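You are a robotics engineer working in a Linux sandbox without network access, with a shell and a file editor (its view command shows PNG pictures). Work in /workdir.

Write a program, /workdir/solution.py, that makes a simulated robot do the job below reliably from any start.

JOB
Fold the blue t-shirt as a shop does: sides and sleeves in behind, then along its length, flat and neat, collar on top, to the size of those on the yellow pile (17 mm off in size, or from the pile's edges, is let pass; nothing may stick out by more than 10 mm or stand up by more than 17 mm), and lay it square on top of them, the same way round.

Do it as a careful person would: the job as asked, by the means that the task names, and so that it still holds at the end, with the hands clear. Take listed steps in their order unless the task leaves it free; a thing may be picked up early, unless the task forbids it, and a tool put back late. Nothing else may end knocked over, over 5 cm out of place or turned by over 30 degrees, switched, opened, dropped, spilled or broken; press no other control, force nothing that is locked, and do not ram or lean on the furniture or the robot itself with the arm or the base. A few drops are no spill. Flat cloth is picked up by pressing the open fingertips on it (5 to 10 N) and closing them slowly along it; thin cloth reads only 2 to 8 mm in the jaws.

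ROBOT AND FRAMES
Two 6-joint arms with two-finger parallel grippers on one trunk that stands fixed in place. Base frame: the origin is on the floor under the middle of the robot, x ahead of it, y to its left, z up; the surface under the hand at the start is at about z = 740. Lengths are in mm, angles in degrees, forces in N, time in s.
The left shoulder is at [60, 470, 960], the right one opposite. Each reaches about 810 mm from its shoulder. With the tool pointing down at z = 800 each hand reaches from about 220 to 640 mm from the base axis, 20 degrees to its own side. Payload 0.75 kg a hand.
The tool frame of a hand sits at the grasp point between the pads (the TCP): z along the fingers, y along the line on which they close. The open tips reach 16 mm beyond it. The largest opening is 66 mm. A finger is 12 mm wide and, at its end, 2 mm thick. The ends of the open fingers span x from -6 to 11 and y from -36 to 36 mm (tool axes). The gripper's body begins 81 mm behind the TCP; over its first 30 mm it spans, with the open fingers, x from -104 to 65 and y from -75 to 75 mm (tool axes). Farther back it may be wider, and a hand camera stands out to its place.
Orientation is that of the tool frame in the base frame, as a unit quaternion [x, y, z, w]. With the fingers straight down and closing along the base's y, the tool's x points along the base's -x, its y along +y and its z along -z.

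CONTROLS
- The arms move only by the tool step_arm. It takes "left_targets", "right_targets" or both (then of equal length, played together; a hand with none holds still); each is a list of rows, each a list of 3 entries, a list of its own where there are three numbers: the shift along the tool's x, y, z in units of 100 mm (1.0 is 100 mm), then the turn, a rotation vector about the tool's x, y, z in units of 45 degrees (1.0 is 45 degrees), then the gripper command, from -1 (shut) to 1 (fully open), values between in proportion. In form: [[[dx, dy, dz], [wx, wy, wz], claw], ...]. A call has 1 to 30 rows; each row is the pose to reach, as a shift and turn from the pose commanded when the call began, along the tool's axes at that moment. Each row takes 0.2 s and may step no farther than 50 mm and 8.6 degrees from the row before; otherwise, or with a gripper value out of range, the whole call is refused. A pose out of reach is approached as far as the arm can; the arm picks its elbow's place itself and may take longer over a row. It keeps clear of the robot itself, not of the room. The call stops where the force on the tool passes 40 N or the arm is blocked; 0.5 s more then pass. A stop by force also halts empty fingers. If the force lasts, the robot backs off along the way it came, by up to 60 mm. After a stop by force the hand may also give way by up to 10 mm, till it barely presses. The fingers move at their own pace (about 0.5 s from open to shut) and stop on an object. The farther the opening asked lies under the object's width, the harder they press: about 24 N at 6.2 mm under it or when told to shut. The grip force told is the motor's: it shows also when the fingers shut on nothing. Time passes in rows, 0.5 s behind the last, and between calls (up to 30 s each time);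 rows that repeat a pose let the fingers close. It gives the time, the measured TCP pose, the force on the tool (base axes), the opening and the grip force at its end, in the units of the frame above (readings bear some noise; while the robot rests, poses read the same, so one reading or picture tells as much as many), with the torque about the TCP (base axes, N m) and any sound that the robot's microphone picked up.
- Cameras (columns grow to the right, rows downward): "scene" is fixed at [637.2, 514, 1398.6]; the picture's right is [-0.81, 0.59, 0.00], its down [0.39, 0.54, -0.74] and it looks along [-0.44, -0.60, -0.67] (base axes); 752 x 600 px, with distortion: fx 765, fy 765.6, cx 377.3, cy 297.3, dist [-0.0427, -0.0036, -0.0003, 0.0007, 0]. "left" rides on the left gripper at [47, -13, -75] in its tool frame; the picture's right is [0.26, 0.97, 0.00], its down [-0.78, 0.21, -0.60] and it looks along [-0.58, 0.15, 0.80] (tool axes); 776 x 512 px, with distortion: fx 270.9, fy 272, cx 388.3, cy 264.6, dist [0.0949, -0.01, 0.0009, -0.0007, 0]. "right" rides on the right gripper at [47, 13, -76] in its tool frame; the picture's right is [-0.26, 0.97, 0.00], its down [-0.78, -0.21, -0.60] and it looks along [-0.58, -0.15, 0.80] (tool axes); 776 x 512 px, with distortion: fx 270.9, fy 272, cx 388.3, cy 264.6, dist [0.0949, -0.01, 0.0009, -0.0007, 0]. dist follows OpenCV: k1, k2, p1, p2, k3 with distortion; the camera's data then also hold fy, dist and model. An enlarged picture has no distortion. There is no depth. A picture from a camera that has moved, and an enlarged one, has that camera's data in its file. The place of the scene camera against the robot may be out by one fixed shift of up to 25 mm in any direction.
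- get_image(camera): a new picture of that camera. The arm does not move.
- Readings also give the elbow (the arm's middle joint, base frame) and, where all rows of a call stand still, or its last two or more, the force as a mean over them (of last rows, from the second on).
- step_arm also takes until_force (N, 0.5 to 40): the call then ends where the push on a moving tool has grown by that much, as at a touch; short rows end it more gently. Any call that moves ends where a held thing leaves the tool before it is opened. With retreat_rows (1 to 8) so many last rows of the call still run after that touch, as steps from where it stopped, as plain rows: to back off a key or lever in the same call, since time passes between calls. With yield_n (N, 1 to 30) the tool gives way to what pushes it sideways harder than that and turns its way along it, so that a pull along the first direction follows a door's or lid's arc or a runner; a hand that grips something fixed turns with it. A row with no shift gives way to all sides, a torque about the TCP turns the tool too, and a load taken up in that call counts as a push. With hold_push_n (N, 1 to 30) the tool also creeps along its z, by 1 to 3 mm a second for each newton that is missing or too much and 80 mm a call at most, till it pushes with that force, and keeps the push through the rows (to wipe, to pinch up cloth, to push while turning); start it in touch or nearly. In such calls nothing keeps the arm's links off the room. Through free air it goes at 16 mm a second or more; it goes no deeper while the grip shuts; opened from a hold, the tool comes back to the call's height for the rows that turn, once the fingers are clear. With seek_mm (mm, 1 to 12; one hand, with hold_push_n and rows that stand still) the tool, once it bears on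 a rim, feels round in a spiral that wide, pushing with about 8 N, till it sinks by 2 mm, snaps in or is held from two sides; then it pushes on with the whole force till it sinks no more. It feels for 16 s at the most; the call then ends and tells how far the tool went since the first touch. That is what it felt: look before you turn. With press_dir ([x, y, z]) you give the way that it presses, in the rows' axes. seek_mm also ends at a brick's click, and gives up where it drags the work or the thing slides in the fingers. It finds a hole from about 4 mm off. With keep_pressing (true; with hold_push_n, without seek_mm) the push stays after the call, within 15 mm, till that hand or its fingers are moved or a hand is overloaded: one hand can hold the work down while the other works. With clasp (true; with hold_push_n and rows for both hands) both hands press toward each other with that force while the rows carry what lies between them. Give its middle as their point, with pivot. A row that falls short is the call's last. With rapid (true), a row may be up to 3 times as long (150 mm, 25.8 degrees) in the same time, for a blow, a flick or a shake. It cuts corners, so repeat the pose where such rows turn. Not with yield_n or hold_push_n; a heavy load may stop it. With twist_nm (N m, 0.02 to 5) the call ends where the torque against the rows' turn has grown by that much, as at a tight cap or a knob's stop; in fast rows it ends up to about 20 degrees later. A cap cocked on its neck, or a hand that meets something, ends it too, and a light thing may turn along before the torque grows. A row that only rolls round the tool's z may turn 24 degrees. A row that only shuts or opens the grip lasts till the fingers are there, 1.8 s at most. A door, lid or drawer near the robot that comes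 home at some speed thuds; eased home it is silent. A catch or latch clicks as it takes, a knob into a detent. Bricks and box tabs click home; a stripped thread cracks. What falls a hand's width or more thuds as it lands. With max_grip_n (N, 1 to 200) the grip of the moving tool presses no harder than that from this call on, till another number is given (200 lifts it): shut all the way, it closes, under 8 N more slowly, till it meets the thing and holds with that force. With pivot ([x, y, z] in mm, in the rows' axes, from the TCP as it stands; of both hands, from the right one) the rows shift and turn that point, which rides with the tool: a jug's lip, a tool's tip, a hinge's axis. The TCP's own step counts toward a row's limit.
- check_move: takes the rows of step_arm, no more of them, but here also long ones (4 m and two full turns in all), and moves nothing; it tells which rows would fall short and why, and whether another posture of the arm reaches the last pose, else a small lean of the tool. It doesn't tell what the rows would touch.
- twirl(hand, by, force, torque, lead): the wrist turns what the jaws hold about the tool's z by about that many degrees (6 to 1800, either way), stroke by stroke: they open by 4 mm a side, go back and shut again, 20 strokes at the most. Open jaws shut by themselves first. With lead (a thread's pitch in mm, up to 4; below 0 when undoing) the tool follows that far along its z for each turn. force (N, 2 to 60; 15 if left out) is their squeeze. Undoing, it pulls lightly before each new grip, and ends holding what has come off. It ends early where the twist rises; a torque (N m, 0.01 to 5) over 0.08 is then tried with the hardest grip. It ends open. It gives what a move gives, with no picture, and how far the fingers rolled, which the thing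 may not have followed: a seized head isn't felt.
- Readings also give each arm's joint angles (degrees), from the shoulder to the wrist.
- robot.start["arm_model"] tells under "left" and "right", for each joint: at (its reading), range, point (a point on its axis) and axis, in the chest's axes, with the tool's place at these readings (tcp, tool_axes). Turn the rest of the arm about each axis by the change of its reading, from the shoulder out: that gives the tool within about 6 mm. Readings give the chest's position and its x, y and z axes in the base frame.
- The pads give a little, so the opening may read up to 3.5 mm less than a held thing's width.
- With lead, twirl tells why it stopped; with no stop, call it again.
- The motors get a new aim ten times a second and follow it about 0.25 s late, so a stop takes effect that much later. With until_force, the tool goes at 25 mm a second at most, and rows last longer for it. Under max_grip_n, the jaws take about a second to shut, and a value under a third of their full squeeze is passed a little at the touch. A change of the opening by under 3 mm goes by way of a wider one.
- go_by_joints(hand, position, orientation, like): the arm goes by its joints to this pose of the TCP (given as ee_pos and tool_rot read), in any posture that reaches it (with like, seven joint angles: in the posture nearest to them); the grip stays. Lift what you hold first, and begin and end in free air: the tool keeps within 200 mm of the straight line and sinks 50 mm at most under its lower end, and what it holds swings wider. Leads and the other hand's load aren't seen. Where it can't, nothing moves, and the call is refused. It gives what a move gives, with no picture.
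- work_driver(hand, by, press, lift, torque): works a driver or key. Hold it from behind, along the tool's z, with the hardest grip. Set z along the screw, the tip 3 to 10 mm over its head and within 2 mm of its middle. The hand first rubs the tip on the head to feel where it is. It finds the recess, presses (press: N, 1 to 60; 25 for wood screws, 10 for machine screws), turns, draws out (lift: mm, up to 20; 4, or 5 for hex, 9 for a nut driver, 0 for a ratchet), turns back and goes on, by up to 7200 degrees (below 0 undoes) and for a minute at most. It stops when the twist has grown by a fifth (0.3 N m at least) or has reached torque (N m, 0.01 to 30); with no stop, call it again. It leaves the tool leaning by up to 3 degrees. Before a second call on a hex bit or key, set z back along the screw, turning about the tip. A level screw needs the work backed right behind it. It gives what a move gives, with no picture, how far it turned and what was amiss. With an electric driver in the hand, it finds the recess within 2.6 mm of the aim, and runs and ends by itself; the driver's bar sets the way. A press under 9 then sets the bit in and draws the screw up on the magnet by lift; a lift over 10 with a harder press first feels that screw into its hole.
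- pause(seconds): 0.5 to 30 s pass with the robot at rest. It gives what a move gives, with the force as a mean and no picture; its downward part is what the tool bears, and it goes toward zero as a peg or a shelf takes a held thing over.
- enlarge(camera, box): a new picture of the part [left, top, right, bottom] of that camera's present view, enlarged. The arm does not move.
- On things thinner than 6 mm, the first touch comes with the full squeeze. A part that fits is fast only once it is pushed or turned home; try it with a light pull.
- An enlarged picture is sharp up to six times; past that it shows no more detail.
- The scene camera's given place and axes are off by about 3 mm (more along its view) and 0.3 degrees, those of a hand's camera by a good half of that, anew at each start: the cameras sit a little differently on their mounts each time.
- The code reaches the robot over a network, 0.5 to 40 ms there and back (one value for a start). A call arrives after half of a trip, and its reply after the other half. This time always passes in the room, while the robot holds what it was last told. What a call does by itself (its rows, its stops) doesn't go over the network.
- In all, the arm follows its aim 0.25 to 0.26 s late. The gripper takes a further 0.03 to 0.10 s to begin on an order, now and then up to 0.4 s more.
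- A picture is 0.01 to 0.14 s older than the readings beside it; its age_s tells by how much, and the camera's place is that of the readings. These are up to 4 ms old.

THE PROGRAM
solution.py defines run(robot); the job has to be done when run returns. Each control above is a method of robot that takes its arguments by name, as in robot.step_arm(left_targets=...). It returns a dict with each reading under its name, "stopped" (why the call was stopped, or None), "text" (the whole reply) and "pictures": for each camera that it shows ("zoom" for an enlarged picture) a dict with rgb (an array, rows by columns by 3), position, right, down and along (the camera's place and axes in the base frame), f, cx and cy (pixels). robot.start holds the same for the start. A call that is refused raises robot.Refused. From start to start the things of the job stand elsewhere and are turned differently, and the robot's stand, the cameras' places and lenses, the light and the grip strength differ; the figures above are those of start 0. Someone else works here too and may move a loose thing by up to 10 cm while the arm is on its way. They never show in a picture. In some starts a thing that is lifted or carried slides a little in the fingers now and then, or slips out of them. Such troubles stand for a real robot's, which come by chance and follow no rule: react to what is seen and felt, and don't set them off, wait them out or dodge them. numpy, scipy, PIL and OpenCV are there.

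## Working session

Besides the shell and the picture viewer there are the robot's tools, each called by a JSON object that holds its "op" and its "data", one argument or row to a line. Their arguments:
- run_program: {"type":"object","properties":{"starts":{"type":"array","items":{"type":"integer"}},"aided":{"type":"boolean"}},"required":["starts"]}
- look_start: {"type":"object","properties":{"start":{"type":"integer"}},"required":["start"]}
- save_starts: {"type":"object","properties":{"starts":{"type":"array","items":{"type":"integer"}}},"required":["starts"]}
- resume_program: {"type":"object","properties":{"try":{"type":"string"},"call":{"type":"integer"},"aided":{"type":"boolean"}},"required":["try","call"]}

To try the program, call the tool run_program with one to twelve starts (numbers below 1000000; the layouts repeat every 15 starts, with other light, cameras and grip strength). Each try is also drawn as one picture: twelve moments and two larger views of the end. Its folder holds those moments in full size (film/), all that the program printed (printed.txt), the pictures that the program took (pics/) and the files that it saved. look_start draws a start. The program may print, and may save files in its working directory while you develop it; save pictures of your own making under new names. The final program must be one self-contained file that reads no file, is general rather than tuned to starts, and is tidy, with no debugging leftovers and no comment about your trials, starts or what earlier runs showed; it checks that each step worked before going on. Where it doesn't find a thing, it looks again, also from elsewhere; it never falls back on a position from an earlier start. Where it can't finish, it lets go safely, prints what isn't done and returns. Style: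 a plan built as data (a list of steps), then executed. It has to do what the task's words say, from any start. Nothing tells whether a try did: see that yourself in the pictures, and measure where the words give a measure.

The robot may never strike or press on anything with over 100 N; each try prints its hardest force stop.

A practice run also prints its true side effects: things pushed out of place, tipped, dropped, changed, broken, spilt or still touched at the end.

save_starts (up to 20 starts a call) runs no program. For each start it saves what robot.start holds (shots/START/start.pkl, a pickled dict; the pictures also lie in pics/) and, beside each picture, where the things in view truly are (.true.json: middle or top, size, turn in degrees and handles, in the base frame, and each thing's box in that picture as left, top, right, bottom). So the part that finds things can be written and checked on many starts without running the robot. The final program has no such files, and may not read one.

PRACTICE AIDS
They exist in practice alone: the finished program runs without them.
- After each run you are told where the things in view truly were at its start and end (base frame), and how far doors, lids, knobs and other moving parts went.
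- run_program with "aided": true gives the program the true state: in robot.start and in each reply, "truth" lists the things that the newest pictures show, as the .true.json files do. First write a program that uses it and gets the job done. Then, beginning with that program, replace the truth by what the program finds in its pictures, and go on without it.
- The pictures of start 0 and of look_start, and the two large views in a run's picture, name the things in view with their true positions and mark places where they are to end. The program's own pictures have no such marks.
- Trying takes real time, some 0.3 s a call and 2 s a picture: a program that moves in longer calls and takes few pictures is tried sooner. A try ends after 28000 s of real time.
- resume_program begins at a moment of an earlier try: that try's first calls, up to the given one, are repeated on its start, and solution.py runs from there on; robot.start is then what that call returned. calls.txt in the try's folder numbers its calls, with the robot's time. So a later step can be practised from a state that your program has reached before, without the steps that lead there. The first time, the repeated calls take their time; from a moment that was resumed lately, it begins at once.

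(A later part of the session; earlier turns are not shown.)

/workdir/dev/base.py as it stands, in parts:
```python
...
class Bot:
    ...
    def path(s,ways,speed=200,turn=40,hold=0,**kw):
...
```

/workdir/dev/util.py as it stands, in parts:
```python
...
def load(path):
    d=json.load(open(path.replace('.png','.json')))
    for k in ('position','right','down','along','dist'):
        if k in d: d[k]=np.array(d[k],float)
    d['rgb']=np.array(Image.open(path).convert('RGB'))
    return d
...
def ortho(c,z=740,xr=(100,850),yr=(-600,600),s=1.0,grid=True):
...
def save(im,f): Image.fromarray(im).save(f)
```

```bash
cd /workdir; cat src/c_vision.py src/d_skills.py src/f_plan.py
```

```text
# ---------------------------------------------------------------- seeing

class View:
    """A hand camera's picture with the camera's true pose."""

    def __init__(self, hand, picture, joints, zero):
        self.hand, self.joints, self.rgb = hand, joints, picture["rgb"]
        self.lens = np.array([[picture["f"], 0, picture["cx"]], [0, picture["fy"], picture["cy"]], [0, 0, 1]])
        self.dist = np.array(picture["dist"], float)
        point, axes = forward(hand, joints)
        self.mount = (axes.T @ (picture["position"] - point),
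                      axes.T @ np.column_stack([picture["right"], picture["down"], picture["along"]]))
        self.locate(zero)
        self.red, self.green, self.blue = np.log(cv2.GaussianBlur(np.float32(self.rgb), (0, 0), 1) + 6).transpose(2, 0, 1)

    def locate(self, zero):
        point, axes = forward(self.hand, self.joints + zero)
        self.position, self.axes = point + axes @ self.mount[0], axes @ self.mount[1]

    def sight(self, pixels):
        """Pixels as (x, y, 1) in the camera's axes."""
        flat = cv2.undistortPointsIter(np.reshape(pixels, (-1, 1, 2)).astype(float), self.lens, self.dist,
                                       None, None, (3, 30, 1e-7)).reshape(-1, 2)
        return np.column_stack([flat, np.ones(len(flat))])

    def rays(self, pixels):
        rays = self.sight(pixels) @ self.axes.T
        return rays / np.linalg.norm(rays, axis=1, keepdims=True)

    def unhidden(self, x, y):
        """Whether the open fingers leave this line of sight free."""
        x = x * SIDE[self.hand]
        one = (y > -0.37 - 0.06 * x) & (x < -0.28) & (x < -0.396 - 0.58 * y)
        two = (x > 0.265 + 0.22 * y) & (y > -0.3375 + 0.45 * x)
        return ~(one | two)

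    def project(self, points):
        """Columns and rows of points, and whether the picture shows them."""
        local = (points - self.position) @ self.axes
        depth = np.maximum(local[..., 2], 1e-3)
        x, y = np.clip(local[..., 0] / depth, -3, 3), np.clip(local[..., 1] / depth, -3, 3)
        k1, k2, p1, p2, _ = self.dist
        r2 = x * x + y * y
        gain = 1 + k1 * r2 + k2 * r2 * r2
        column = (x * gain + 2 * p1 * x * y + p2 * (r2 + 2 * x * x)) * self.lens[0, 0] + self.lens[0, 2]
        row = (y * gain + p1 * (r2 + 2 * y * y) + 2 * p2 * x * y) * self.lens[1, 1] + self.lens[1, 2]
        rows, columns = self.rgb.shape[:2]
        inside = (column > 1) & (column < columns - 2) & (row > 1) & (row < rows - 2) & (r2 < 3.5)
        return column, row, inside & self.unhidden(x, y)

    def sample(self, layer, points):
        column, row, shown = self.project(points)
        return ndimage.map_coordinates(np.float32(layer), [row, column], order=1), shown

    def cloth(self):
        return grown(self.blue - self.red > 0.55, self.blue - self.red > 0.25)

    def yellow(self):
        return (np.minimum(self.red, self.green) - self.blue > 0.6) & (self.red - self.green < 0.45)

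    def straight_edges(self):
        """For each straight edge of the room, the normal of its plane through the camera, scaled by its length."""
        grey = np.log(cv2.GaussianBlur(np.float32(self.rgb).mean(2), (0, 0), 1) / 12 + 1) * 80
        finder = cv2.createLineSegmentDetector(cv2.LSD_REFINE_STD, 0.8, 0.6, 1.0)
        found = finder.detect(np.uint8(np.clip(grey, 0, 255)))[0]
        if found is None:
            return np.zeros((0, 3))
        ends = found.reshape(-1, 2, 2)
        first, last = self.sight(ends[:, 0]), self.sight(ends[:, 1])
        keep = (np.linalg.norm(ends[:, 0] - ends[:, 1], axis=1) > 25) & self.unhidden(*((first + last) / 2).T[:2])
        first, last = (p / np.linalg.norm(p, axis=1, keepdims=True) for p in (first, last))
        return np.cross(first, last)[keep]


def grown(seed, within, least=30):
    labels, count = ndimage.label(within)
    good = np.bincount(labels[seed & within], minlength=count + 1) > least
    return good[labels]


def joint_zeros(views):
    """The joints' zero errors that make the room's edges level, upright and square to the robot."""
    edges = [view.straight_edges() for view in views]
    size = np.linalg.norm(np.vstack(edges), axis=1)

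    def slants(zero):
        normals, levers = [], []
        for view, found in zip(views, edges):
            view.locate(zero)
            normals.append(found @ view.axes.T)
            levers.append(np.cross(joint_axes(view.joints + zero)[None], normals[-1][:, None]))
        return np.vstack(normals) / size[:, None], np.radians(np.vstack(levers)) / size[:, None, None]

    normals, levers = slants(np.zeros(6))
    wrists = np.array(list(itertools.product(np.arange(-9, 9.1, 1.5), repeat=3)))
    slant = np.abs(normals + np.einsum("gj,njk->gnk", wrists, levers[:, 3:])).min(2)
    zero = np.r_[0, 0, 0, wrists[(np.exp(-(slant / 0.02) ** 2) @ size).argmax()]]
    prior = np.diag(1 / np.array([0.5, 0.5, 0.5, 3, 3, 3]) ** 2)
    for _ in range(12):
        normals, levers = slants(zero)
        each, axis = np.arange(len(size)), np.abs(normals).argmin(1)
        slant, lever = normals[each, axis], levers[each, :, axis]
        weight = np.exp(-(slant / 0.015) ** 2) / (0.008 ** 2 + (0.002 / size) ** 2)
        zero = zero - np.linalg.solve((lever.T * weight) @ lever + prior, (lever.T * weight) @ slant + prior @ zero)
    slants(zero)
    return zero


CELL = 2.0
GRID = np.stack(np.meshgrid(np.arange(170, 760, CELL), np.arange(-640, 580, CELL), indexing="ij"), -1)


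def from_above(views, layer, z):
    """A layer of the pictures as a map of the level z; near and steep views count most. Unseen cells are NaN."""
    points = np.dstack([GRID, np.full(GRID.shape[:2], z)])
    total, weights = np.zeros(GRID.shape[:2]), np.zeros(GRID.shape[:2])
    for view in views:
        value, shown = view.sample(layer(view), points)
        distance = np.linalg.norm(points - view.position, axis=-1)
        weight = shown * ((view.position[2] - z) / distance) ** 8 / distance ** 2
        total, weights = total + weight * value, weights + weight
    return total / np.where(weights > 0, weights, np.nan)


def largest(mask, least=400):
    labels, _ = ndimage.label(ndimage.binary_opening(mask, iterations=1))
    sizes = np.bincount(labels.ravel(), minlength=2)[1:]
    return ndimage.binary_fill_holes(labels == 1 + sizes.argmax()) if sizes.max() >= least else None


def shirt_map(views, z=TABLE + 6):
    mask = largest(from_above(views, View.cloth, z) > 0.5)
    if mask is None:
        raise Setback("the blue shirt is not in sight")
    return mask


class Outline:
    """A patch on the table in its own axes: along (away from the robot) and across (to the left)."""

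    def __init__(self, mask, ahead=None):
        self.points = GRID[mask]
        self.turn_to(wrap(cv2.minAreaRect(np.float32(self.points))[2], 90) if ahead is None else ahead)

    def turn_to(self, ahead):
        self.ahead, self.axes = ahead, np.array([heading(ahead), heading(ahead + 90)])
        self.local = self.points @ self.axes.T
        low, high = self.local.min(0) - CELL / 2, self.local.max(0) + CELL / 2
        self.near, self.size, self.centre = low[0], high - low, (low + high) / 2 @ self.axes

    def point(self, along, across):
        """In the base frame; along counts from the near end."""
        return np.array([self.near + along, across]) @ self.axes

    def edges(self, first, last):
        """Rows of (along, left edge, right edge)."""
        rows = [(along, self.local[np.abs(self.local[:, 0] - self.near - along) < 2.5, 1])
                for along in np.arange(first, last + 1, 4.0)]
        rows = [(along, row.max(), row.min()) for along, row in rows if len(row)]
        if not rows:
            raise Setback("the shirt is shorter than it should be")
        return np.array(rows)

    def edge(self, hand, first, last):
        return float(np.median(self.edges(first, last)[:, 1 + HANDS.index(hand)]))

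    def middle(self, first, last):
        return (self.edge("left", first, last) + self.edge("right", first, last)) / 2

    def width(self, first, last):
        return self.edge("left", first, last) - self.edge("right", first, last)

    def straighten(self, near, far):
        """Turn the axes to the line through the middles of two stretches."""
        for _ in range(2):
            self.turn_to(self.ahead + angle_of((np.mean(far) - np.mean(near), self.middle(*far) - self.middle(*near))))
        return self.ahead


def pile_outline(views):
    mask = largest(from_above(views, View.yellow, TABLE + 0.72 * PILE_HEIGHT) > 0.5, 3000)
    if mask is None:
        raise Setback("the yellow pile is not in sight")
    return Outline(mask)


def outermost(points, direction, depth=6):
    """The tip of an outline in a direction."""
    reach = points @ direction
    middle = points[reach > reach.max() - depth].mean(0)
    return middle + (reach.max() - middle @ direction) * direction


def free_lane(views):
    """The y of the middle of the widest stretch of bare table."""
    warmth = from_above(views, lambda view: view.red - view.blue, TABLE + 15)
    bright = from_above(views, lambda view: view.green, TABLE + 15)
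    table = np.nanmedian(warmth[bright > np.nanpercentile(bright, 70)])
    things = ndimage.binary_opening(warmth > table + 0.33, iterations=2) & (GRID[..., 0] > 250) & (GRID[..., 0] < 610)
    ys = np.r_[GRID[0, 0, 1], GRID[0, things.sum(0) > 4, 1]]
    widest = np.diff(ys).argmax()
    log('lane', ys[widest], ys[widest + 1])  #dbg
    return max((ys[widest] + ys[widest + 1]) / 2, ys[widest + 1] - 260)


def hanging_cloth(views, holder):
    """Points under the holding hand that are cloth in all the views."""
    across, down = np.arange(-130, 131, 4.0), np.arange(-600, -100, 4.0)
    points = holder + np.stack(np.meshgrid(across, across, down, indexing="ij"), -1).reshape(-1, 3)
    points = points[points[:, 2] > TABLE + 40]
    for view in views:
        value, shown = view.sample(view.cloth(), points)
        points = points[shown & (value > 0.5)]
    if len(points) < 30:
        raise Setback("no cloth is seen hanging from the hand")
    return points


def lowest(points):
    bottom = np.sort(points[:, 2])[3]
    return at(np.median(points[points[:, 2] < bottom + 13], axis=0), bottom)


# ---------------------------------------------------------------- skills

def mirrored(hand, x, y, z):
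    return np.array([x, SIDE[hand] * y, z], float)


def rest_pose(hand):
    return mirrored(hand, 330, 300, 1100), tool()


def overlook(arms, lane):
    """Pictures of the table round the lane from both hands."""
    views = []
    for x, lean in ((385, 10), (290, 0)):
        points = {hand: mirrored(hand, x, max(SIDE[hand] * lane + 170, 130), 1180) for hand in HANDS}
        arms.swing({hand: (point, leaned(hand, point, tool(-20 * SIDE[hand], lean))) for hand, point in points.items()},
                   jaws=OPEN)
        views += [arms.look(hand) for hand in HANDS]
    return views


def fingertips(arms, hand):
    point, axes = arms.pose(hand)
    return point + FINGERTIP * axes[:, 2]


def shut(arms, hands, rows=5):
    """Close the jaws slowly; whether each hand has got cloth."""
    arms.play({hand: [(arms.sent[hand] + arms.zero[hand], arms.jaws[hand] * max(0.0, 1 - row / rows))
                      for row in range(1, rows + 2)] for hand in hands})
    return all(arms.holds(hand) for hand in hands)


def pinch(arms, grips, refine=None, press=True):
    """Pinch flat cloth. grips: {hand: (spot for the fingertips, tool axes, opening)}.

    refine(hand, view, spot) gives a better spot from a close look.
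    """
    spots = {hand: np.array(grip[0], float) for hand, grip in grips.items()}
    arms.swing({hand: (spot - FINGERTIP * axes[:, 2] + 75 * UP, axes) for hand, (spot, axes, _) in grips.items()},
               jaws=OPEN)
    arms.shift({hand: -35 * UP for hand in grips}, 120)
    if refine:
        spots = {hand: at(refine(hand, arms.look(hand), spot[:2]), spot[2]) for hand, spot in spots.items()}
    misses = {hand: spots[hand] + 40 * UP - fingertips(arms, hand) for hand in grips}
    arms.shift({hand: miss + 15 * UP for hand, miss in misses.items()}, jaws={h: g[2] for h, g in grips.items()})
    arms.shift({hand: -51 * UP for hand in grips}, 120)
    for _ in range(9 if press else 0):
        loose = [hand for hand in grips if arms.lift_force(hand) < 8 or fingertips(arms, hand)[2] > spots[hand][2] + 20]
        if not loose:
            break
        arms.shift({hand: -4 * UP for hand in loose})
    log('pinch miss', {h: fingertips(arms, h) - spots[h] for h in grips})  #dbg
    return shut(arms, list(grips))


def let_go(arms, hands, opening=28):
    """Open a little and draw the fingers straight back, then up."""
    arms.shift({hand: 2 * UP for hand in hands}, 5, jaws=opening, ease=False)
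    back = {hand: -35 * arms.aim(hand)[1][:, 2] for hand in hands}
    arms.trace([arms.shifted(back), arms.shifted({hand: 2 * back[hand] + 40 * UP for hand in hands})], 150)


def check_hold(arms, hands=HANDS):
    if not all(arms.holds(hand) for hand in hands):
        raise Setback("the cloth slipped out of the fingers")


def abreast(x, y, z, spacing, yaw, least=0):
    """Poses of both hands side by side, turned towards each other by yaw."""
    points = {hand: np.array([x, y + SIDE[hand] * spacing / 2, z]) for hand in HANDS}
    return {hand: (point, leaned(hand, point, tool(-yaw * SIDE[hand]), least)) for hand, point in points.items()}


def carrying(hand, grip, upright, least=0):
    """The pose that holds pinched cloth at a point, leaned no more than needed."""
    axes = leaned(hand, grip - GRIP_DEPTH * upright[:, 2] / 2, upright, least)
    return grip - GRIP_DEPTH * axes[:, 2], axes


def level_pose(hand, point, lean=80):
    return point, tool(bearing(hand, point), lean)


def hang(arms, holder):
    """Hold the shirt up high by one hand, the other out of its way."""
    free = OTHER[holder]
    arms.swing({holder: level_pose(holder, mirrored(holder, 420, 20, 1390), 86),
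                free: level_pose(free, mirrored(free, 400, 290, 1020), 70)},
               jaws={holder: SHUT, free: OPEN}, rest=4)
    check_hold(arms, [holder])


def grab_lowest(arms, holder):
    """Take the hanging shirt's lowest tip with the free hand; gives the length of cloth between the hands."""
    hand = OTHER[holder]

    def before(target):
        point, axes = level_pose(hand, target)
        return point - 140 * axes[:, 2] - 10 * UP, axes

    arms.swing({hand: before(at(arms.place(holder), 925))}, jaws=OPEN)
    for _ in range(3):
        top, front = arms.place(holder), arms.look(hand)
        points = hanging_cloth([front], top)
        tip = lowest(points[np.abs((points - top)[:, :2] @ heading(bearing(hand, top))) < 12])
        if tip[2] < 955 or top[2] < 1180:
            break
        arms.swing({holder: level_pose(holder, at(top, max(1170, top[2] + 915 - tip[2])))}, 150, rest=2)
    aside = at(tip + mirrored(hand, 10, 240, 0), max(tip[2], 850) + 65)
    arms.swing({hand: (aside, tool(bearing(hand, aside) - 38 * SIDE[hand], 78))})
    side = arms.look(hand)
    tip = lowest(hanging_cloth([front, side], top))
    log('tip', tip)  #dbg
    if tip[2] < 845:
        raise Setback("the tip hangs too low to be taken")
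    arms.swing({hand: before(tip + 16 * UP)}, jaws=OPEN)
    tip = lowest(hanging_cloth([side, arms.look(hand)], top))
    log('tip', tip)  #dbg
    axes = arms.aim(hand)[1]
    target = tip + 16 * UP + 6 * axes[:, 2] + arms.aim(hand)[0] - arms.place(hand)
    arms.trace([{hand: (target - 70 * axes[:, 2], axes)}, {hand: (target, axes)}], 130)
    if shut(arms, [hand], 3):
        return length(arms.place(hand) - top)
    arms.shift({hand: -110 * axes[:, 2]}, jaws=OPEN)
    return None


def closer_tip(outward, inside, radius=36):
    """A refine for pinch: the spot so far inside the tip of the cloth that points outward."""
    def refine(hand, view, spot):
        direction = heading(outward[hand])
        span = np.arange(-radius, radius + 1.0)
        offsets = np.stack(np.meshgrid(span, span), -1).reshape(-1, 2)
        points = spot + inside * direction + offsets[np.linalg.norm(offsets, axis=1) < radius]
        value, _ = view.sample(view.cloth(), np.column_stack([points, np.full(len(points), TABLE + 5)]))
        if (value > 0.5).sum() < 40:
            return spot
        log('closer', hand, outermost(points[value > 0.5], direction) - inside * direction - spot)  #dbg
        return outermost(points[value > 0.5], direction) - inside * direction
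    return refine



def held(tips, axes):
    return tips - FINGERTIP * axes[:, 2], axes


def view_pile(arms, near):
    """Pictures of the pile from above its near corners."""
    views = []
    for aside in (-75, 45):
        point = np.array([np.clip(near[0] - 70, 300, 440), near[1] + aside, 1140])
        arms.swing({"left": (point, leaned("left", point, tool()))}, jaws=OPEN)
        views.append(arms.look("left"))
    return views


def push_pile(arms, centre, ahead, shift):
    """Slide the pile with the open fingertips, pushing at its foot and through its middle."""
    way = angle_of(shift)
    normal = way - wrap(way - ahead, 90)
    half = PACKET[round((normal - ahead) / 90) % 2] / 2 + 8
    touch = centre - heading(way) * half / heading(way - normal)[0]
    natural = bearing("left", touch)
    axes = tool(natural + wrap(normal - natural, 180), 30, normal)
    start, end = touch - 22 * heading(way), touch + shift + 5 * heading(way)
    arms.swing({"left": held(at(start, TABLE + 150), axes)}, jaws=OPEN)
    arms.trace([{"left": held(at(start, TABLE + 35), axes)}], 120)
    arms.shift({"left": at(start, TABLE + 15) - fingertips(arms, "left")}, 60)
    arms.shift({"left": at(end - start, 0)}, 50)
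    log('pushed', fingertips(arms, 'left'), end)  #dbg
    arms.trace([arms.shifted({"left": at(-20 * heading(way), 10)}), arms.shifted({"left": at(-30 * heading(way), 140)})], 120)

# ---------------------------------------------------------------- plan

PLAN = [
    ("find the joints' errors and the free part of the table", calibrate),
    ("pick the shirt up", pick_up),
    ("hold it by a hem corner and the opposite sleeve", take_diagonal),
    ("hold it by both sleeves", take_sleeves),
    ("spread the hem out", lay_by_sleeves),
    ("hold it by both hem corners", take_hem),
    ("lay it flat, front down", lay_by_hem),
    ("fold the left side and sleeve in", fold_left_sleeve),
    ("fold the right side and sleeve in", fold_right_sleeve),
    ("fold both sides in down to the hem", fold_sides),
    ("fold it along its length", fold_length),
    ("bring the pile within reach of both hands", draw_pile_near),
    ("lay the packet on the pile", lay_on_pile),
    ("slide the pile back to its place", put_pile_back),
]
MOST_STEPS = 70


def recover(job):
    """After a setback: the step to go on with."""
    arms = job.arms
    holding = [hand for hand in HANDS if arms.holds(hand)]
    free = [hand for hand in HANDS if hand not in holding[:1]]
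    let_go(arms, free, OPEN)
    arms.swing({hand: rest_pose(hand) for hand in free})
    if not holding:
        return pick_up
    job.holder, job.held_by_tip, job.hem_hand = holding[0], False, None
    lift(job, job.holder)
    return take_diagonal


def run(robot):
    job = Job(robot)
    actions = [action for _, action in PLAN]
    index = 0
    if 'RESUME' in globals(): index = RESUME(job, actions)  #dbg
    for _ in range(MOST_STEPS):
        name, action = PLAN[index]
        log('=====', action.__name__, 'call', robot._n, 't', job.arms.reading.get('time'))  #dbg
        pickle.dump(({k: (vars(v) if k == 'pile' and v else v) for k, v in vars(job).items() if k != 'arms'}, dict({k: getattr(job.arms, k) for k in ('zero', 'sent', 'jaws')}, reading={k: v for k, v in job.arms.reading.items() if k != 'pictures'}), action.__name__), open('state_%d.pkl' % robot._n, 'wb'))  #dbg
        if action.__name__ in globals().get('STOP_AT', ()): return  #dbg
        try:
            again = action(job)
        except Setback as setback:
            print(f"{name}: {setback}")
            log('SETBACK', setback)  #dbg
            job.setbacks = getattr(job, 'setbacks', 0) + 1  #dbg
            if job.setbacks > globals().get('SETBACKS', 0): return  #dbg
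            again = recover(job)
        index = actions.index(again) if again else index + 1
        if index == len(PLAN):
            log('===== end call', robot._n)  #dbg
            return
```

```bash
cd /workdir; cat dev/lib.py dev/last.sh dev/fin.sh dev/ms.py dev/resume.py build.py; ls dev
```

```text
import sys,os,glob,json,re,numpy as np,cv2,runpy
from PIL import Image
sys.path.insert(0,'/workdir/dev')
from util import load,save
_c=os.getcwd(); os.chdir('/tmp')
exec(''.join(open(f).read() for f in sorted(glob.glob('/workdir/src/*.py'))))
os.chdir(_c)
def log(*a): print(*a)
def views_of(run):
    "views of a try, from its log"
    L=[(m.group(1),int(m.group(2)),json.loads(m.group(3))) for m in re.finditer(r'look (\w+) (\d+) (.*)',open(run+'/log.txt').read())]
    fs=sorted(f for f in glob.glob(run+'/pics/*.png') if re.search(r'\d_(left|right).png',f))[-len(L):]
    V=[]
    for f,(h,n,(q,z)) in zip(fs,L):
        assert h in f,(f,h)
        v=View(h,load(f),np.array(q),np.array(z)); v.n=n; v.f=f; V.append(v)
    return V
def top(v,z=742,xr=(170,720),yr=(-450,450),s=1.5,dim=True):
    xs=np.arange(xr[1],xr[0],-s); ys=np.arange(yr[1],yr[0],-s)
    P=np.stack(list(np.meshgrid(xs,ys,indexing='ij'))+[np.full((len(xs),len(ys)),z)],-1)
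    c,r,ok=v.project(P); im=cv2.remap(v.rgb,np.float32(c),np.float32(r),cv2.INTER_LINEAR)
    if dim: im[~ok]=im[~ok]//2
    for x in range(200,800,100): cv2.line(im,(0,int((xr[1]-x)/s)),(8,int((xr[1]-x)/s)),(0,255,0)); cv2.putText(im,str(x),(9,int((xr[1]-x)/s)+4),0,.35,(0,255,0))
    for y in range(-600,700,100): cv2.line(im,(int((yr[1]-y)/s),0),(int((yr[1]-y)/s),8),(0,255,0)); cv2.putText(im,str(y),(int((yr[1]-y)/s)-10,18),0,.35,(0,255,0))
    return im
def raw(v,k=.5): return cv2.resize(v.rgb[::-1,::-1],None,fx=k,fy=k,interpolation=cv2.INTER_AREA)
def sheet(ims,cols,out='/workdir/view/a.png',names=None):
    w=max(i.shape[1] for i in ims); h=max(i.shape[0] for i in ims); M=np.zeros((h*((len(ims)+cols-1)//cols),w*cols,3),np.uint8)
    for i,im in enumerate(ims):
        im=np.ascontiguousarray(im)
        if names: cv2.putText(im,str(names[i]),(30,im.shape[0]-5),0,.45,(255,255,0),1)
        M[(i//cols)*h:(i//cols)*h+im.shape[0],(i%cols)*w:(i%cols)*w+im.shape[1]]=im
    save(M,out)
def mosaic(vs,z=750,s=1.5,size=(335,420),yc=None,x1=700):
    if yc is None:
        try: yc=GRID[shirt_map(vs,z)][:,1].mean()
        except Setback: yc=0
    xs=x1-s*np.arange(size[0]); ys=yc+s*size[1]/2-s*np.arange(size[1])
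    Pn=np.stack(list(np.meshgrid(xs,ys,indexing='ij'))+[np.full(size,z)],-1); T=np.zeros(size+(3,)); W=np.zeros(size)
    for v in vs:
        c,r,ok=v.project(Pn); d=np.linalg.norm(Pn-v.position,axis=-1); w=ok*((v.position[2]-z)/d)**30/d**2
        T+=w[...,None]*cv2.remap(v.rgb,np.float32(c),np.float32(r),cv2.INTER_CUBIC); W+=w
    im=np.uint8(T/np.maximum(W,1e-300)[...,None])
    for x in range(200,800,50): cv2.line(im,(0,int((x1-x)/s)),(6,int((x1-x)/s)),(0,255,0)); x%100 or cv2.putText(im,str(x),(7,int((x1-x)/s)+4),0,.35,(0,120,0))
    for y in range(-600,700,50): cv2.line(im,(int((ys[0]-y)/s),0),(int((ys[0]-y)/s),6),(0,255,0)); y%100 or cv2.putText(im,str(y),(int((ys[0]-y)/s)-10,16),0,.35,(0,120,0))
    return im
#!/bin/bash
# last.sh STEP scene-idx hand-idx [z]
cd /workdir; rm -f view/a.png; R=${R:-$(ls runs | tail -1)}; echo $R
dev/sl.sh $R $1 | grep -v "^left_\|^right_\|joints allow\|^chest" | sed 's/\. *\]/]/g; s/\.,/,/g; s/  */ /g; s/(\[/[/g; s/\])/]/g; s/, /,/g'
[ -n "$2" ] && python3 dev/sc.py $R "$2" "$3" $4
#!/bin/bash
# fin.sh STEP scene-idx : log + scene pictures, final top view and side view
cd /workdir; date; R=$(ls runs | tail -1); dev/last.sh $1 | grep -v truth | cut -c1-220
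python3 - <<F
import sys; sys.path.insert(0,'/workdir/dev')
from lib import *
run='/workdir/runs/$R'; fs=sorted(glob.glob(run+'/pics/*scene.png')); V=views_of(run)
def crop(im):
    l=np.log(im+6.); m=ndimage.binary_opening(l[...,2]-l[...,0]>.55,iterations=2); r,c=np.nonzero(m)
    if len(r)<50: return cv2.resize(im,(420,335))
    r0=int(np.clip(np.median(r)-170,0,im.shape[0]-335)); c0=int(np.clip(np.median(c)-210,0,im.shape[1]-420)); return im[r0:r0+335,c0:c0+420]
ims=[crop(load(fs[i])['rgb']) for i in $2 if -len(fs)<=i<len(fs)]
ims.append(mosaic(V[-2:],795,s=1,size=(335,420),x1=int(GRID[shirt_map(V[-2:],795)][:,0].mean()+167)))
im=V[-3].rgb[::-1,::-1]; l=np.log(im+6.); r,c=np.nonzero(ndimage.binary_opening(l[...,2]-l[...,0]>.55,iterations=2))
if len(r)>50:
    r0=int(np.clip(np.median(r)-80,0,512-168)); c0=int(np.clip((c.min()+c.max())/2-115,0,776-230)); ims.append(cv2.resize(im[r0:r0+183,c0:c0+230],(420,335),interpolation=cv2.INTER_CUBIC))
sheet([np.uint8(255*(i/255.)**.7) for i in ims],3)
F
import sys; sys.path.insert(0,'/workdir/dev')
from lib import *
run='/workdir/runs/'+(sys.argv[1] if len(sys.argv)>1 else sorted(os.listdir('/workdir/runs'))[-1])
V=views_of(run); G=[V[i:i+4] for i in range(len(V)-3) if [v.hand[0] for v in V[i:i+4]]==list('lrlr') and V[i+3].n-V[i].n==4]
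G=G[eval(sys.argv[2])] if len(sys.argv)>2 else G
sheet([np.uint8(255*(mosaic(g,s=1.3,size=(385,380))/255.)**.75) for g in G],min(3,len(G)),names=[g[0].n for g in G])
"python3 dev/resume.py RUN CALL(state number) [STEP] [python lines...] : builds solution.py that goes on from that state"
import sys,base64,subprocess,pickle
run,n=sys.argv[1:3]; raw=open(f'/workdir/runs/{run}/state_{n}.pkl','rb').read()
step=sys.argv[3] if len(sys.argv)>3 and sys.argv[3]!='-' else pickle.loads(raw)[2]
open('/workdir/dev/_r.py','w').write(f'''
import base64
STATE=pickle.loads(base64.b64decode({base64.b64encode(raw)!r}))
def RESUME(job,actions):
    vars(job).update(STATE[0]); vars(job.arms).update(STATE[1]); job.setbacks=0
    d=job.pile or dict(centre=np.array([400,335.])); job.pile=Outline.__new__(Outline); vars(job.pile).update(d)
    return [a.__name__ for a in actions].index({step!r})
_run=run
def run(robot):
    robot.start=STATE[1]['reading']; _run(robot)
'''+'\n'.join(open(a).read() if a.endswith('.py') else a for a in sys.argv[4:])+'\n')
subprocess.run(['python3','/workdir/build.py','/workdir/dev/_r.py']); tm=pickle.loads(raw)[1]['reading']['time']; print('resume',run,'call',[l.split()[0] for l in open(f'/workdir/runs/{run}/calls.txt') if l.split()[0].isdigit() and abs(float(l.split()[1])-tm)<.11],step)
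"python3 build.py [--final] extra.py ...: joins src/*.py (and the extras) into solution.py"
import sys,glob,re
final='--final' in sys.argv; extra=[a for a in sys.argv[1:] if not a.startswith('--')]
t=''.join(open(f).read() for f in sorted(glob.glob('/workdir/src/*.py'))+extra)
if final: t=''.join(l for l in t.splitlines(True) if not l.rstrip().endswith('#dbg'))
open('/workdir/solution.py','w').write(t.rstrip()+'\n')
_r.py
base.py
chk.py
e1.py
e2.py
e3.py
e_steps_slay.py
exp10.py
exp11.py
exp12.py
exp13.py
exp14.py
exp15.py
exp16.py
exp17.py
exp18.py
exp19.py
exp2.py
exp3.py
exp4.py
exp5.py
exp6.py
exp7.py
exp8.py
exp9.py
fin.sh
last.sh
lib.py
log.txt
manh.py
mock.py
mock2.py
mont.py
ms.py
ov.py
p.py
q1.py
q2.py
resume.py
s.py
sc.py
sl.sh
stubs.py
t1.py
t2.py
t3.py
t4.py
util.py
v1.py
v2.py
x1.py
x2.py
x3.py
```

```bash
cd /workdir; ls runs | tr '\n' ' '; ls shots | tr '\n' ' '; python3 -c "
import json,glob
t=json.load(open(glob.glob('shots/10/pics/*scene.true.json')[0])); print(json.dumps(t)[:2500])"; cat dev/util.py dev/sl.sh dev/sc.py; grep -v "^  " runs/034_start7/log.txt | cut -c1-150 | head -60
```

```text
002_start11 003_start0 004_start0 004_start1 004_start14 004_start7 005_start1 005_start12 005_start14 006_start0 006_start1 006_start14 006_start6 007_start0 007_start1 007_start14 007_start7 008_start7 009_start7 010_start7 011_start7 012_start7 013_start7 014_start7 015_start7 016_start7 017_start7 018_start7 019_start7 020_start7 021_start7 022_start7 023_start0 024_start7 025_start7 026_start12 026_start8 027_start7 028_start7 031_start1 032_start10 032_start5 032_start7 033_start10 033_start7 034_start1 034_start7 035_start7 036_start7 037_start7 038_start7 039_start7 040_start7 041_start7 042_start7 043_start7 044_start7 045_start7 046_start7 047_start7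 048_start7 049_start7 050_start7 051_start7 052_start7 053_start7 054_start7 055_start7 056_start7 057_start7 058_start7 059_start7 060_start7 061_start7 062_start7 063_start7 064_start7 065_start7 066_start7 067_start7 068_start7 069_start7 070_start7 071_start7 072_start7 073_start7 074_start7 075_start7 076_start7 077_start7 078_start7 079_start7 080_start7 0 1 10 11 12 13 14 2 3 4 5 6 7 8 9 {"time_s": 0.0, "things": [{"name": "blue t-shirt", "centre": [436.0, -150.0, 768.0], "corners": [[323.0, -217.0, 744.0], [477.0, -263.0, 757.0], [523.0, -67.0, 755.0], [422.0, -51.0, 783.0]], "top_z": 819.0, "own_corners": [[478.0, -215.0, 742.0], [396.0, -165.0, 741.0], [508.0, -102.0, 741.0], [485.0, -141.0, 776.0]], "lies_open": 0.22, "neck": [476.0, -131.0, 769.0], "box": [401, 354, 595, 551]}, {"name": "folded yellow t-shirt", "centre": [384.0, 95.0, 771.0], "size": [189.0, 229.0, 21.0], "yaw": -91.0, "tilt": 0, "foot_top_z": [761.0, 782.0], "box": [170, 282, 389, 448]}, {"name": "folded yellow t-shirt", "centre": [394.0, 97.0, 750.0], "size": [189.0, 229.0, 21.0], "yaw": -94.0, "tilt": 0, "foot_top_z": [738.0, 762.0], "box": [179, 354, 388, 453]}]}
import json, pickle, numpy as np, cv2
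from PIL import Image
def load(path):
    d=json.load(open(path.replace('.png','.json')))
    for k in ('position','right','down','along','dist'):
        if k in d: d[k]=np.array(d[k],float)
    d['rgb']=np.array(Image.open(path).convert('RGB'))
    return d
def project(c,P):
    Q=(np.asarray(P,float)-c['position'])@np.array([c['right'],c['down'],c['along']]).T
    z=np.maximum(Q[...,2],1e-3); x=Q[...,0]/z; y=Q[...,1]/z
    k1,k2,p1,p2,k3=c.get('dist',[0]*5)
    r2=x*x+y*y; k=1+k1*r2+k2*r2**2+k3*r2**3
    u=(x*k+2*p1*x*y+p2*(r2+2*x*x))*c['f']+c['cx']; v=(y*k+p1*(r2+2*y*y)+2*p2*x*y)*c.get('fy',c['f'])+c['cy']
    bad=(Q[...,2]<1)|(r2>3.5)
    return np.stack([np.where(bad,-9999,u),np.where(bad,-9999,v)],-1)
def rays(c,uv):
    K=np.array([[c['f'],0,c['cx']],[0,c.get('fy',c['f']),c['cy']],[0,0,1]])
    n=cv2.undistortPointsIter(np.array(uv,float).reshape(-1,1,2),K,np.array(c.get('dist',[0]*5),float),None,None,(3,40,1e-8)).reshape(-1,2)
    d=n[:,:1]*c['right']+n[:,1:]*c['down']+c['along']
    return d/np.linalg.norm(d,axis=1,keepdims=True)
def onplane(c,uv,z):
    d=rays(c,uv); return c['position']+d*((z-c['position'][2])/d[:,2:])
def ortho(c,z=740,xr=(100,850),yr=(-600,600),s=1.0,grid=True):
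    xs=np.arange(xr[1],xr[0],-s); ys=np.arange(yr[1],yr[0],-s)
    P=np.stack(list(np.meshgrid(xs,ys,indexing='ij'))+[np.full((len(xs),len(ys)),z)],-1)
    uv=project(c,P).astype(np.float32)
    im=cv2.remap(c['rgb'],uv[...,0],uv[...,1],cv2.INTER_LINEAR)
    if grid:
        for x in range(-200,1200,100):
            r=int((xr[1]-x)/s)
            cv2.line(im,(0,r),(im.shape[1],r),(0,255,0),1) if grid==2 else cv2.line(im,(0,r),(10,r),(0,255,0),1)
            cv2.putText(im,str(x),(2,r-2),0,0.4,(0,255,0),1)
        for y in range(-900,900,100):
            q=int((yr[1]-y)/s)
            cv2.line(im,(q,0),(q,im.shape[0] if grid==2 else 10),(0,255,0),1); cv2.putText(im,str(y),(q+2,20),0,0.4,(0,255,0),1)
    return im
def save(im,f): Image.fromarray(im).save(f)
#!/bin/bash
# short log
grep -v "^  look" runs/$1/log.txt | sed -n "/===== ${2:-pick_up}/,\$p" | grep -v "${3:-^  t=}" | sed "s/'//g; s/\.0\b//g; s/own_corners: //; s/array//g" | uniq | cut -c1-190
"python3 dev/sc.py RUN [scene idx list] [hand idx list] z : scene pictures + top views"
import sys; sys.path.insert(0,'/workdir/dev')
from lib import *
run='/workdir/runs/'+sys.argv[1]
fs=sorted(glob.glob(run+'/pics/*scene.png'))
idx=[i for i in eval(sys.argv[2]) if -len(fs)<=i<len(fs)]
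def crop(im):
    l=np.log(im+6.); m=ndimage.binary_opening(l[...,2]-l[...,0]>.55,iterations=2); r,c=np.nonzero(m)
    if len(r)<50 or os.environ.get('FULL'): return cv2.resize(im,(420,335),interpolation=cv2.INTER_AREA)
    r0=int(np.clip(np.median(r)-190,0,im.shape[0]-335)); c0=int(np.clip(np.median(c)-210,0,im.shape[1]-420)); return im[r0:r0+335,c0:c0+420]
ims=[crop(load(fs[i])['rgb']) for i in idx]
N=[os.path.basename(fs[i]) for i in idx]
if len(sys.argv)>3 and sys.argv[3]:
    V=views_of(run)
    for g in eval(sys.argv[3]):
        if not -len(V)<=g[0]<len(V): continue
        vs=[V[i] for i in g]; z=float(sys.argv[4]) if len(sys.argv)>4 else 750
        ims.append(mosaic(vs,z)); N.append(vs[0].n)
if not ims: ims=[cv2.resize(np.array(Image.open(sorted(glob.glob(run+'/film/*.png'))[-1]).convert('RGB'))[:,70:570],(420,335))]
sheet([np.uint8(255*(i/255.)**.75) for i in ims],min(3,len(ims)),names=N+['end'])
===== calibrate call 1 t 0.0
lane -236.0 242.0
zero {'left': array([ 0.4,  0.1,  0.1, -1.9, -0.1, -0.2]), 'right': array([ 0.6,  0. ,  0. , -3.8,  1.2, -0.7])} lane 3.0
===== pick_up call 18 t 14.2
pinch miss {'right': array([-0.2, -0.2,  2.1])}
===== take_diagonal call 31 t 42.6
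tip [420.5   3.7 888.6]
tip [420.5  11.7 888.6]
span 273.4670801926993
tip [437.2  29.4 888. ]
tip [437.2  25.4 888. ]
span 487.0356612500076
===== take_sleeves call 54 t 85.2
far tip left [540.  -72.7]
===== take_diagonal call 61 t 99.0
tip [387.3 -82.8 879.5]
tip [391.3   9.2 887.5]
span 480.44580815477957
===== take_sleeves call 71 t 124.6
far tip right [534.  -59.4]
pinch miss {'right': array([0.7, 1.1, 5.3])}
===== lay_by_sleeves call 84 t 146.8
===== take_hem call 88 t 157.8
hem {'left': array([487.1, 153. ]), 'right': array([ 502.2, -142.1])} 295.5384264317689 2.9216546434326744 print 108.0
closer left [0.1 3.8]
closer right [ 2.5 -1.5]
pinch miss {'left': array([-1.4,  0.3,  0.2]), 'right': array([ 0.4, -0. ,  3.7])}
===== lay_by_hem call 104 t 182.7
===== end call 115
```

```bash
cd /workdir; python3 - <<'F'
import sys,glob; sys.path.insert(0,'dev')
from util import *
ims=[]
for s in (2,4,5,10,11,13,3,6,8,0):
    c=load(glob.glob(f'shots/{s}/pics/*scene.png')[0]); im=ortho(c,740,(150,800),(-600,500),2.6)
    cv2.putText(im,str(s),(200,240),0,.7,(255,0,0),2); ims.append(im)
ims+= [np.zeros_like(ims[0])]*2
save(np.vstack([np.hstack(ims[i:i+3]) for i in range(0,12,3)]),'view/a.png')
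F
```

```text
(no output)
```

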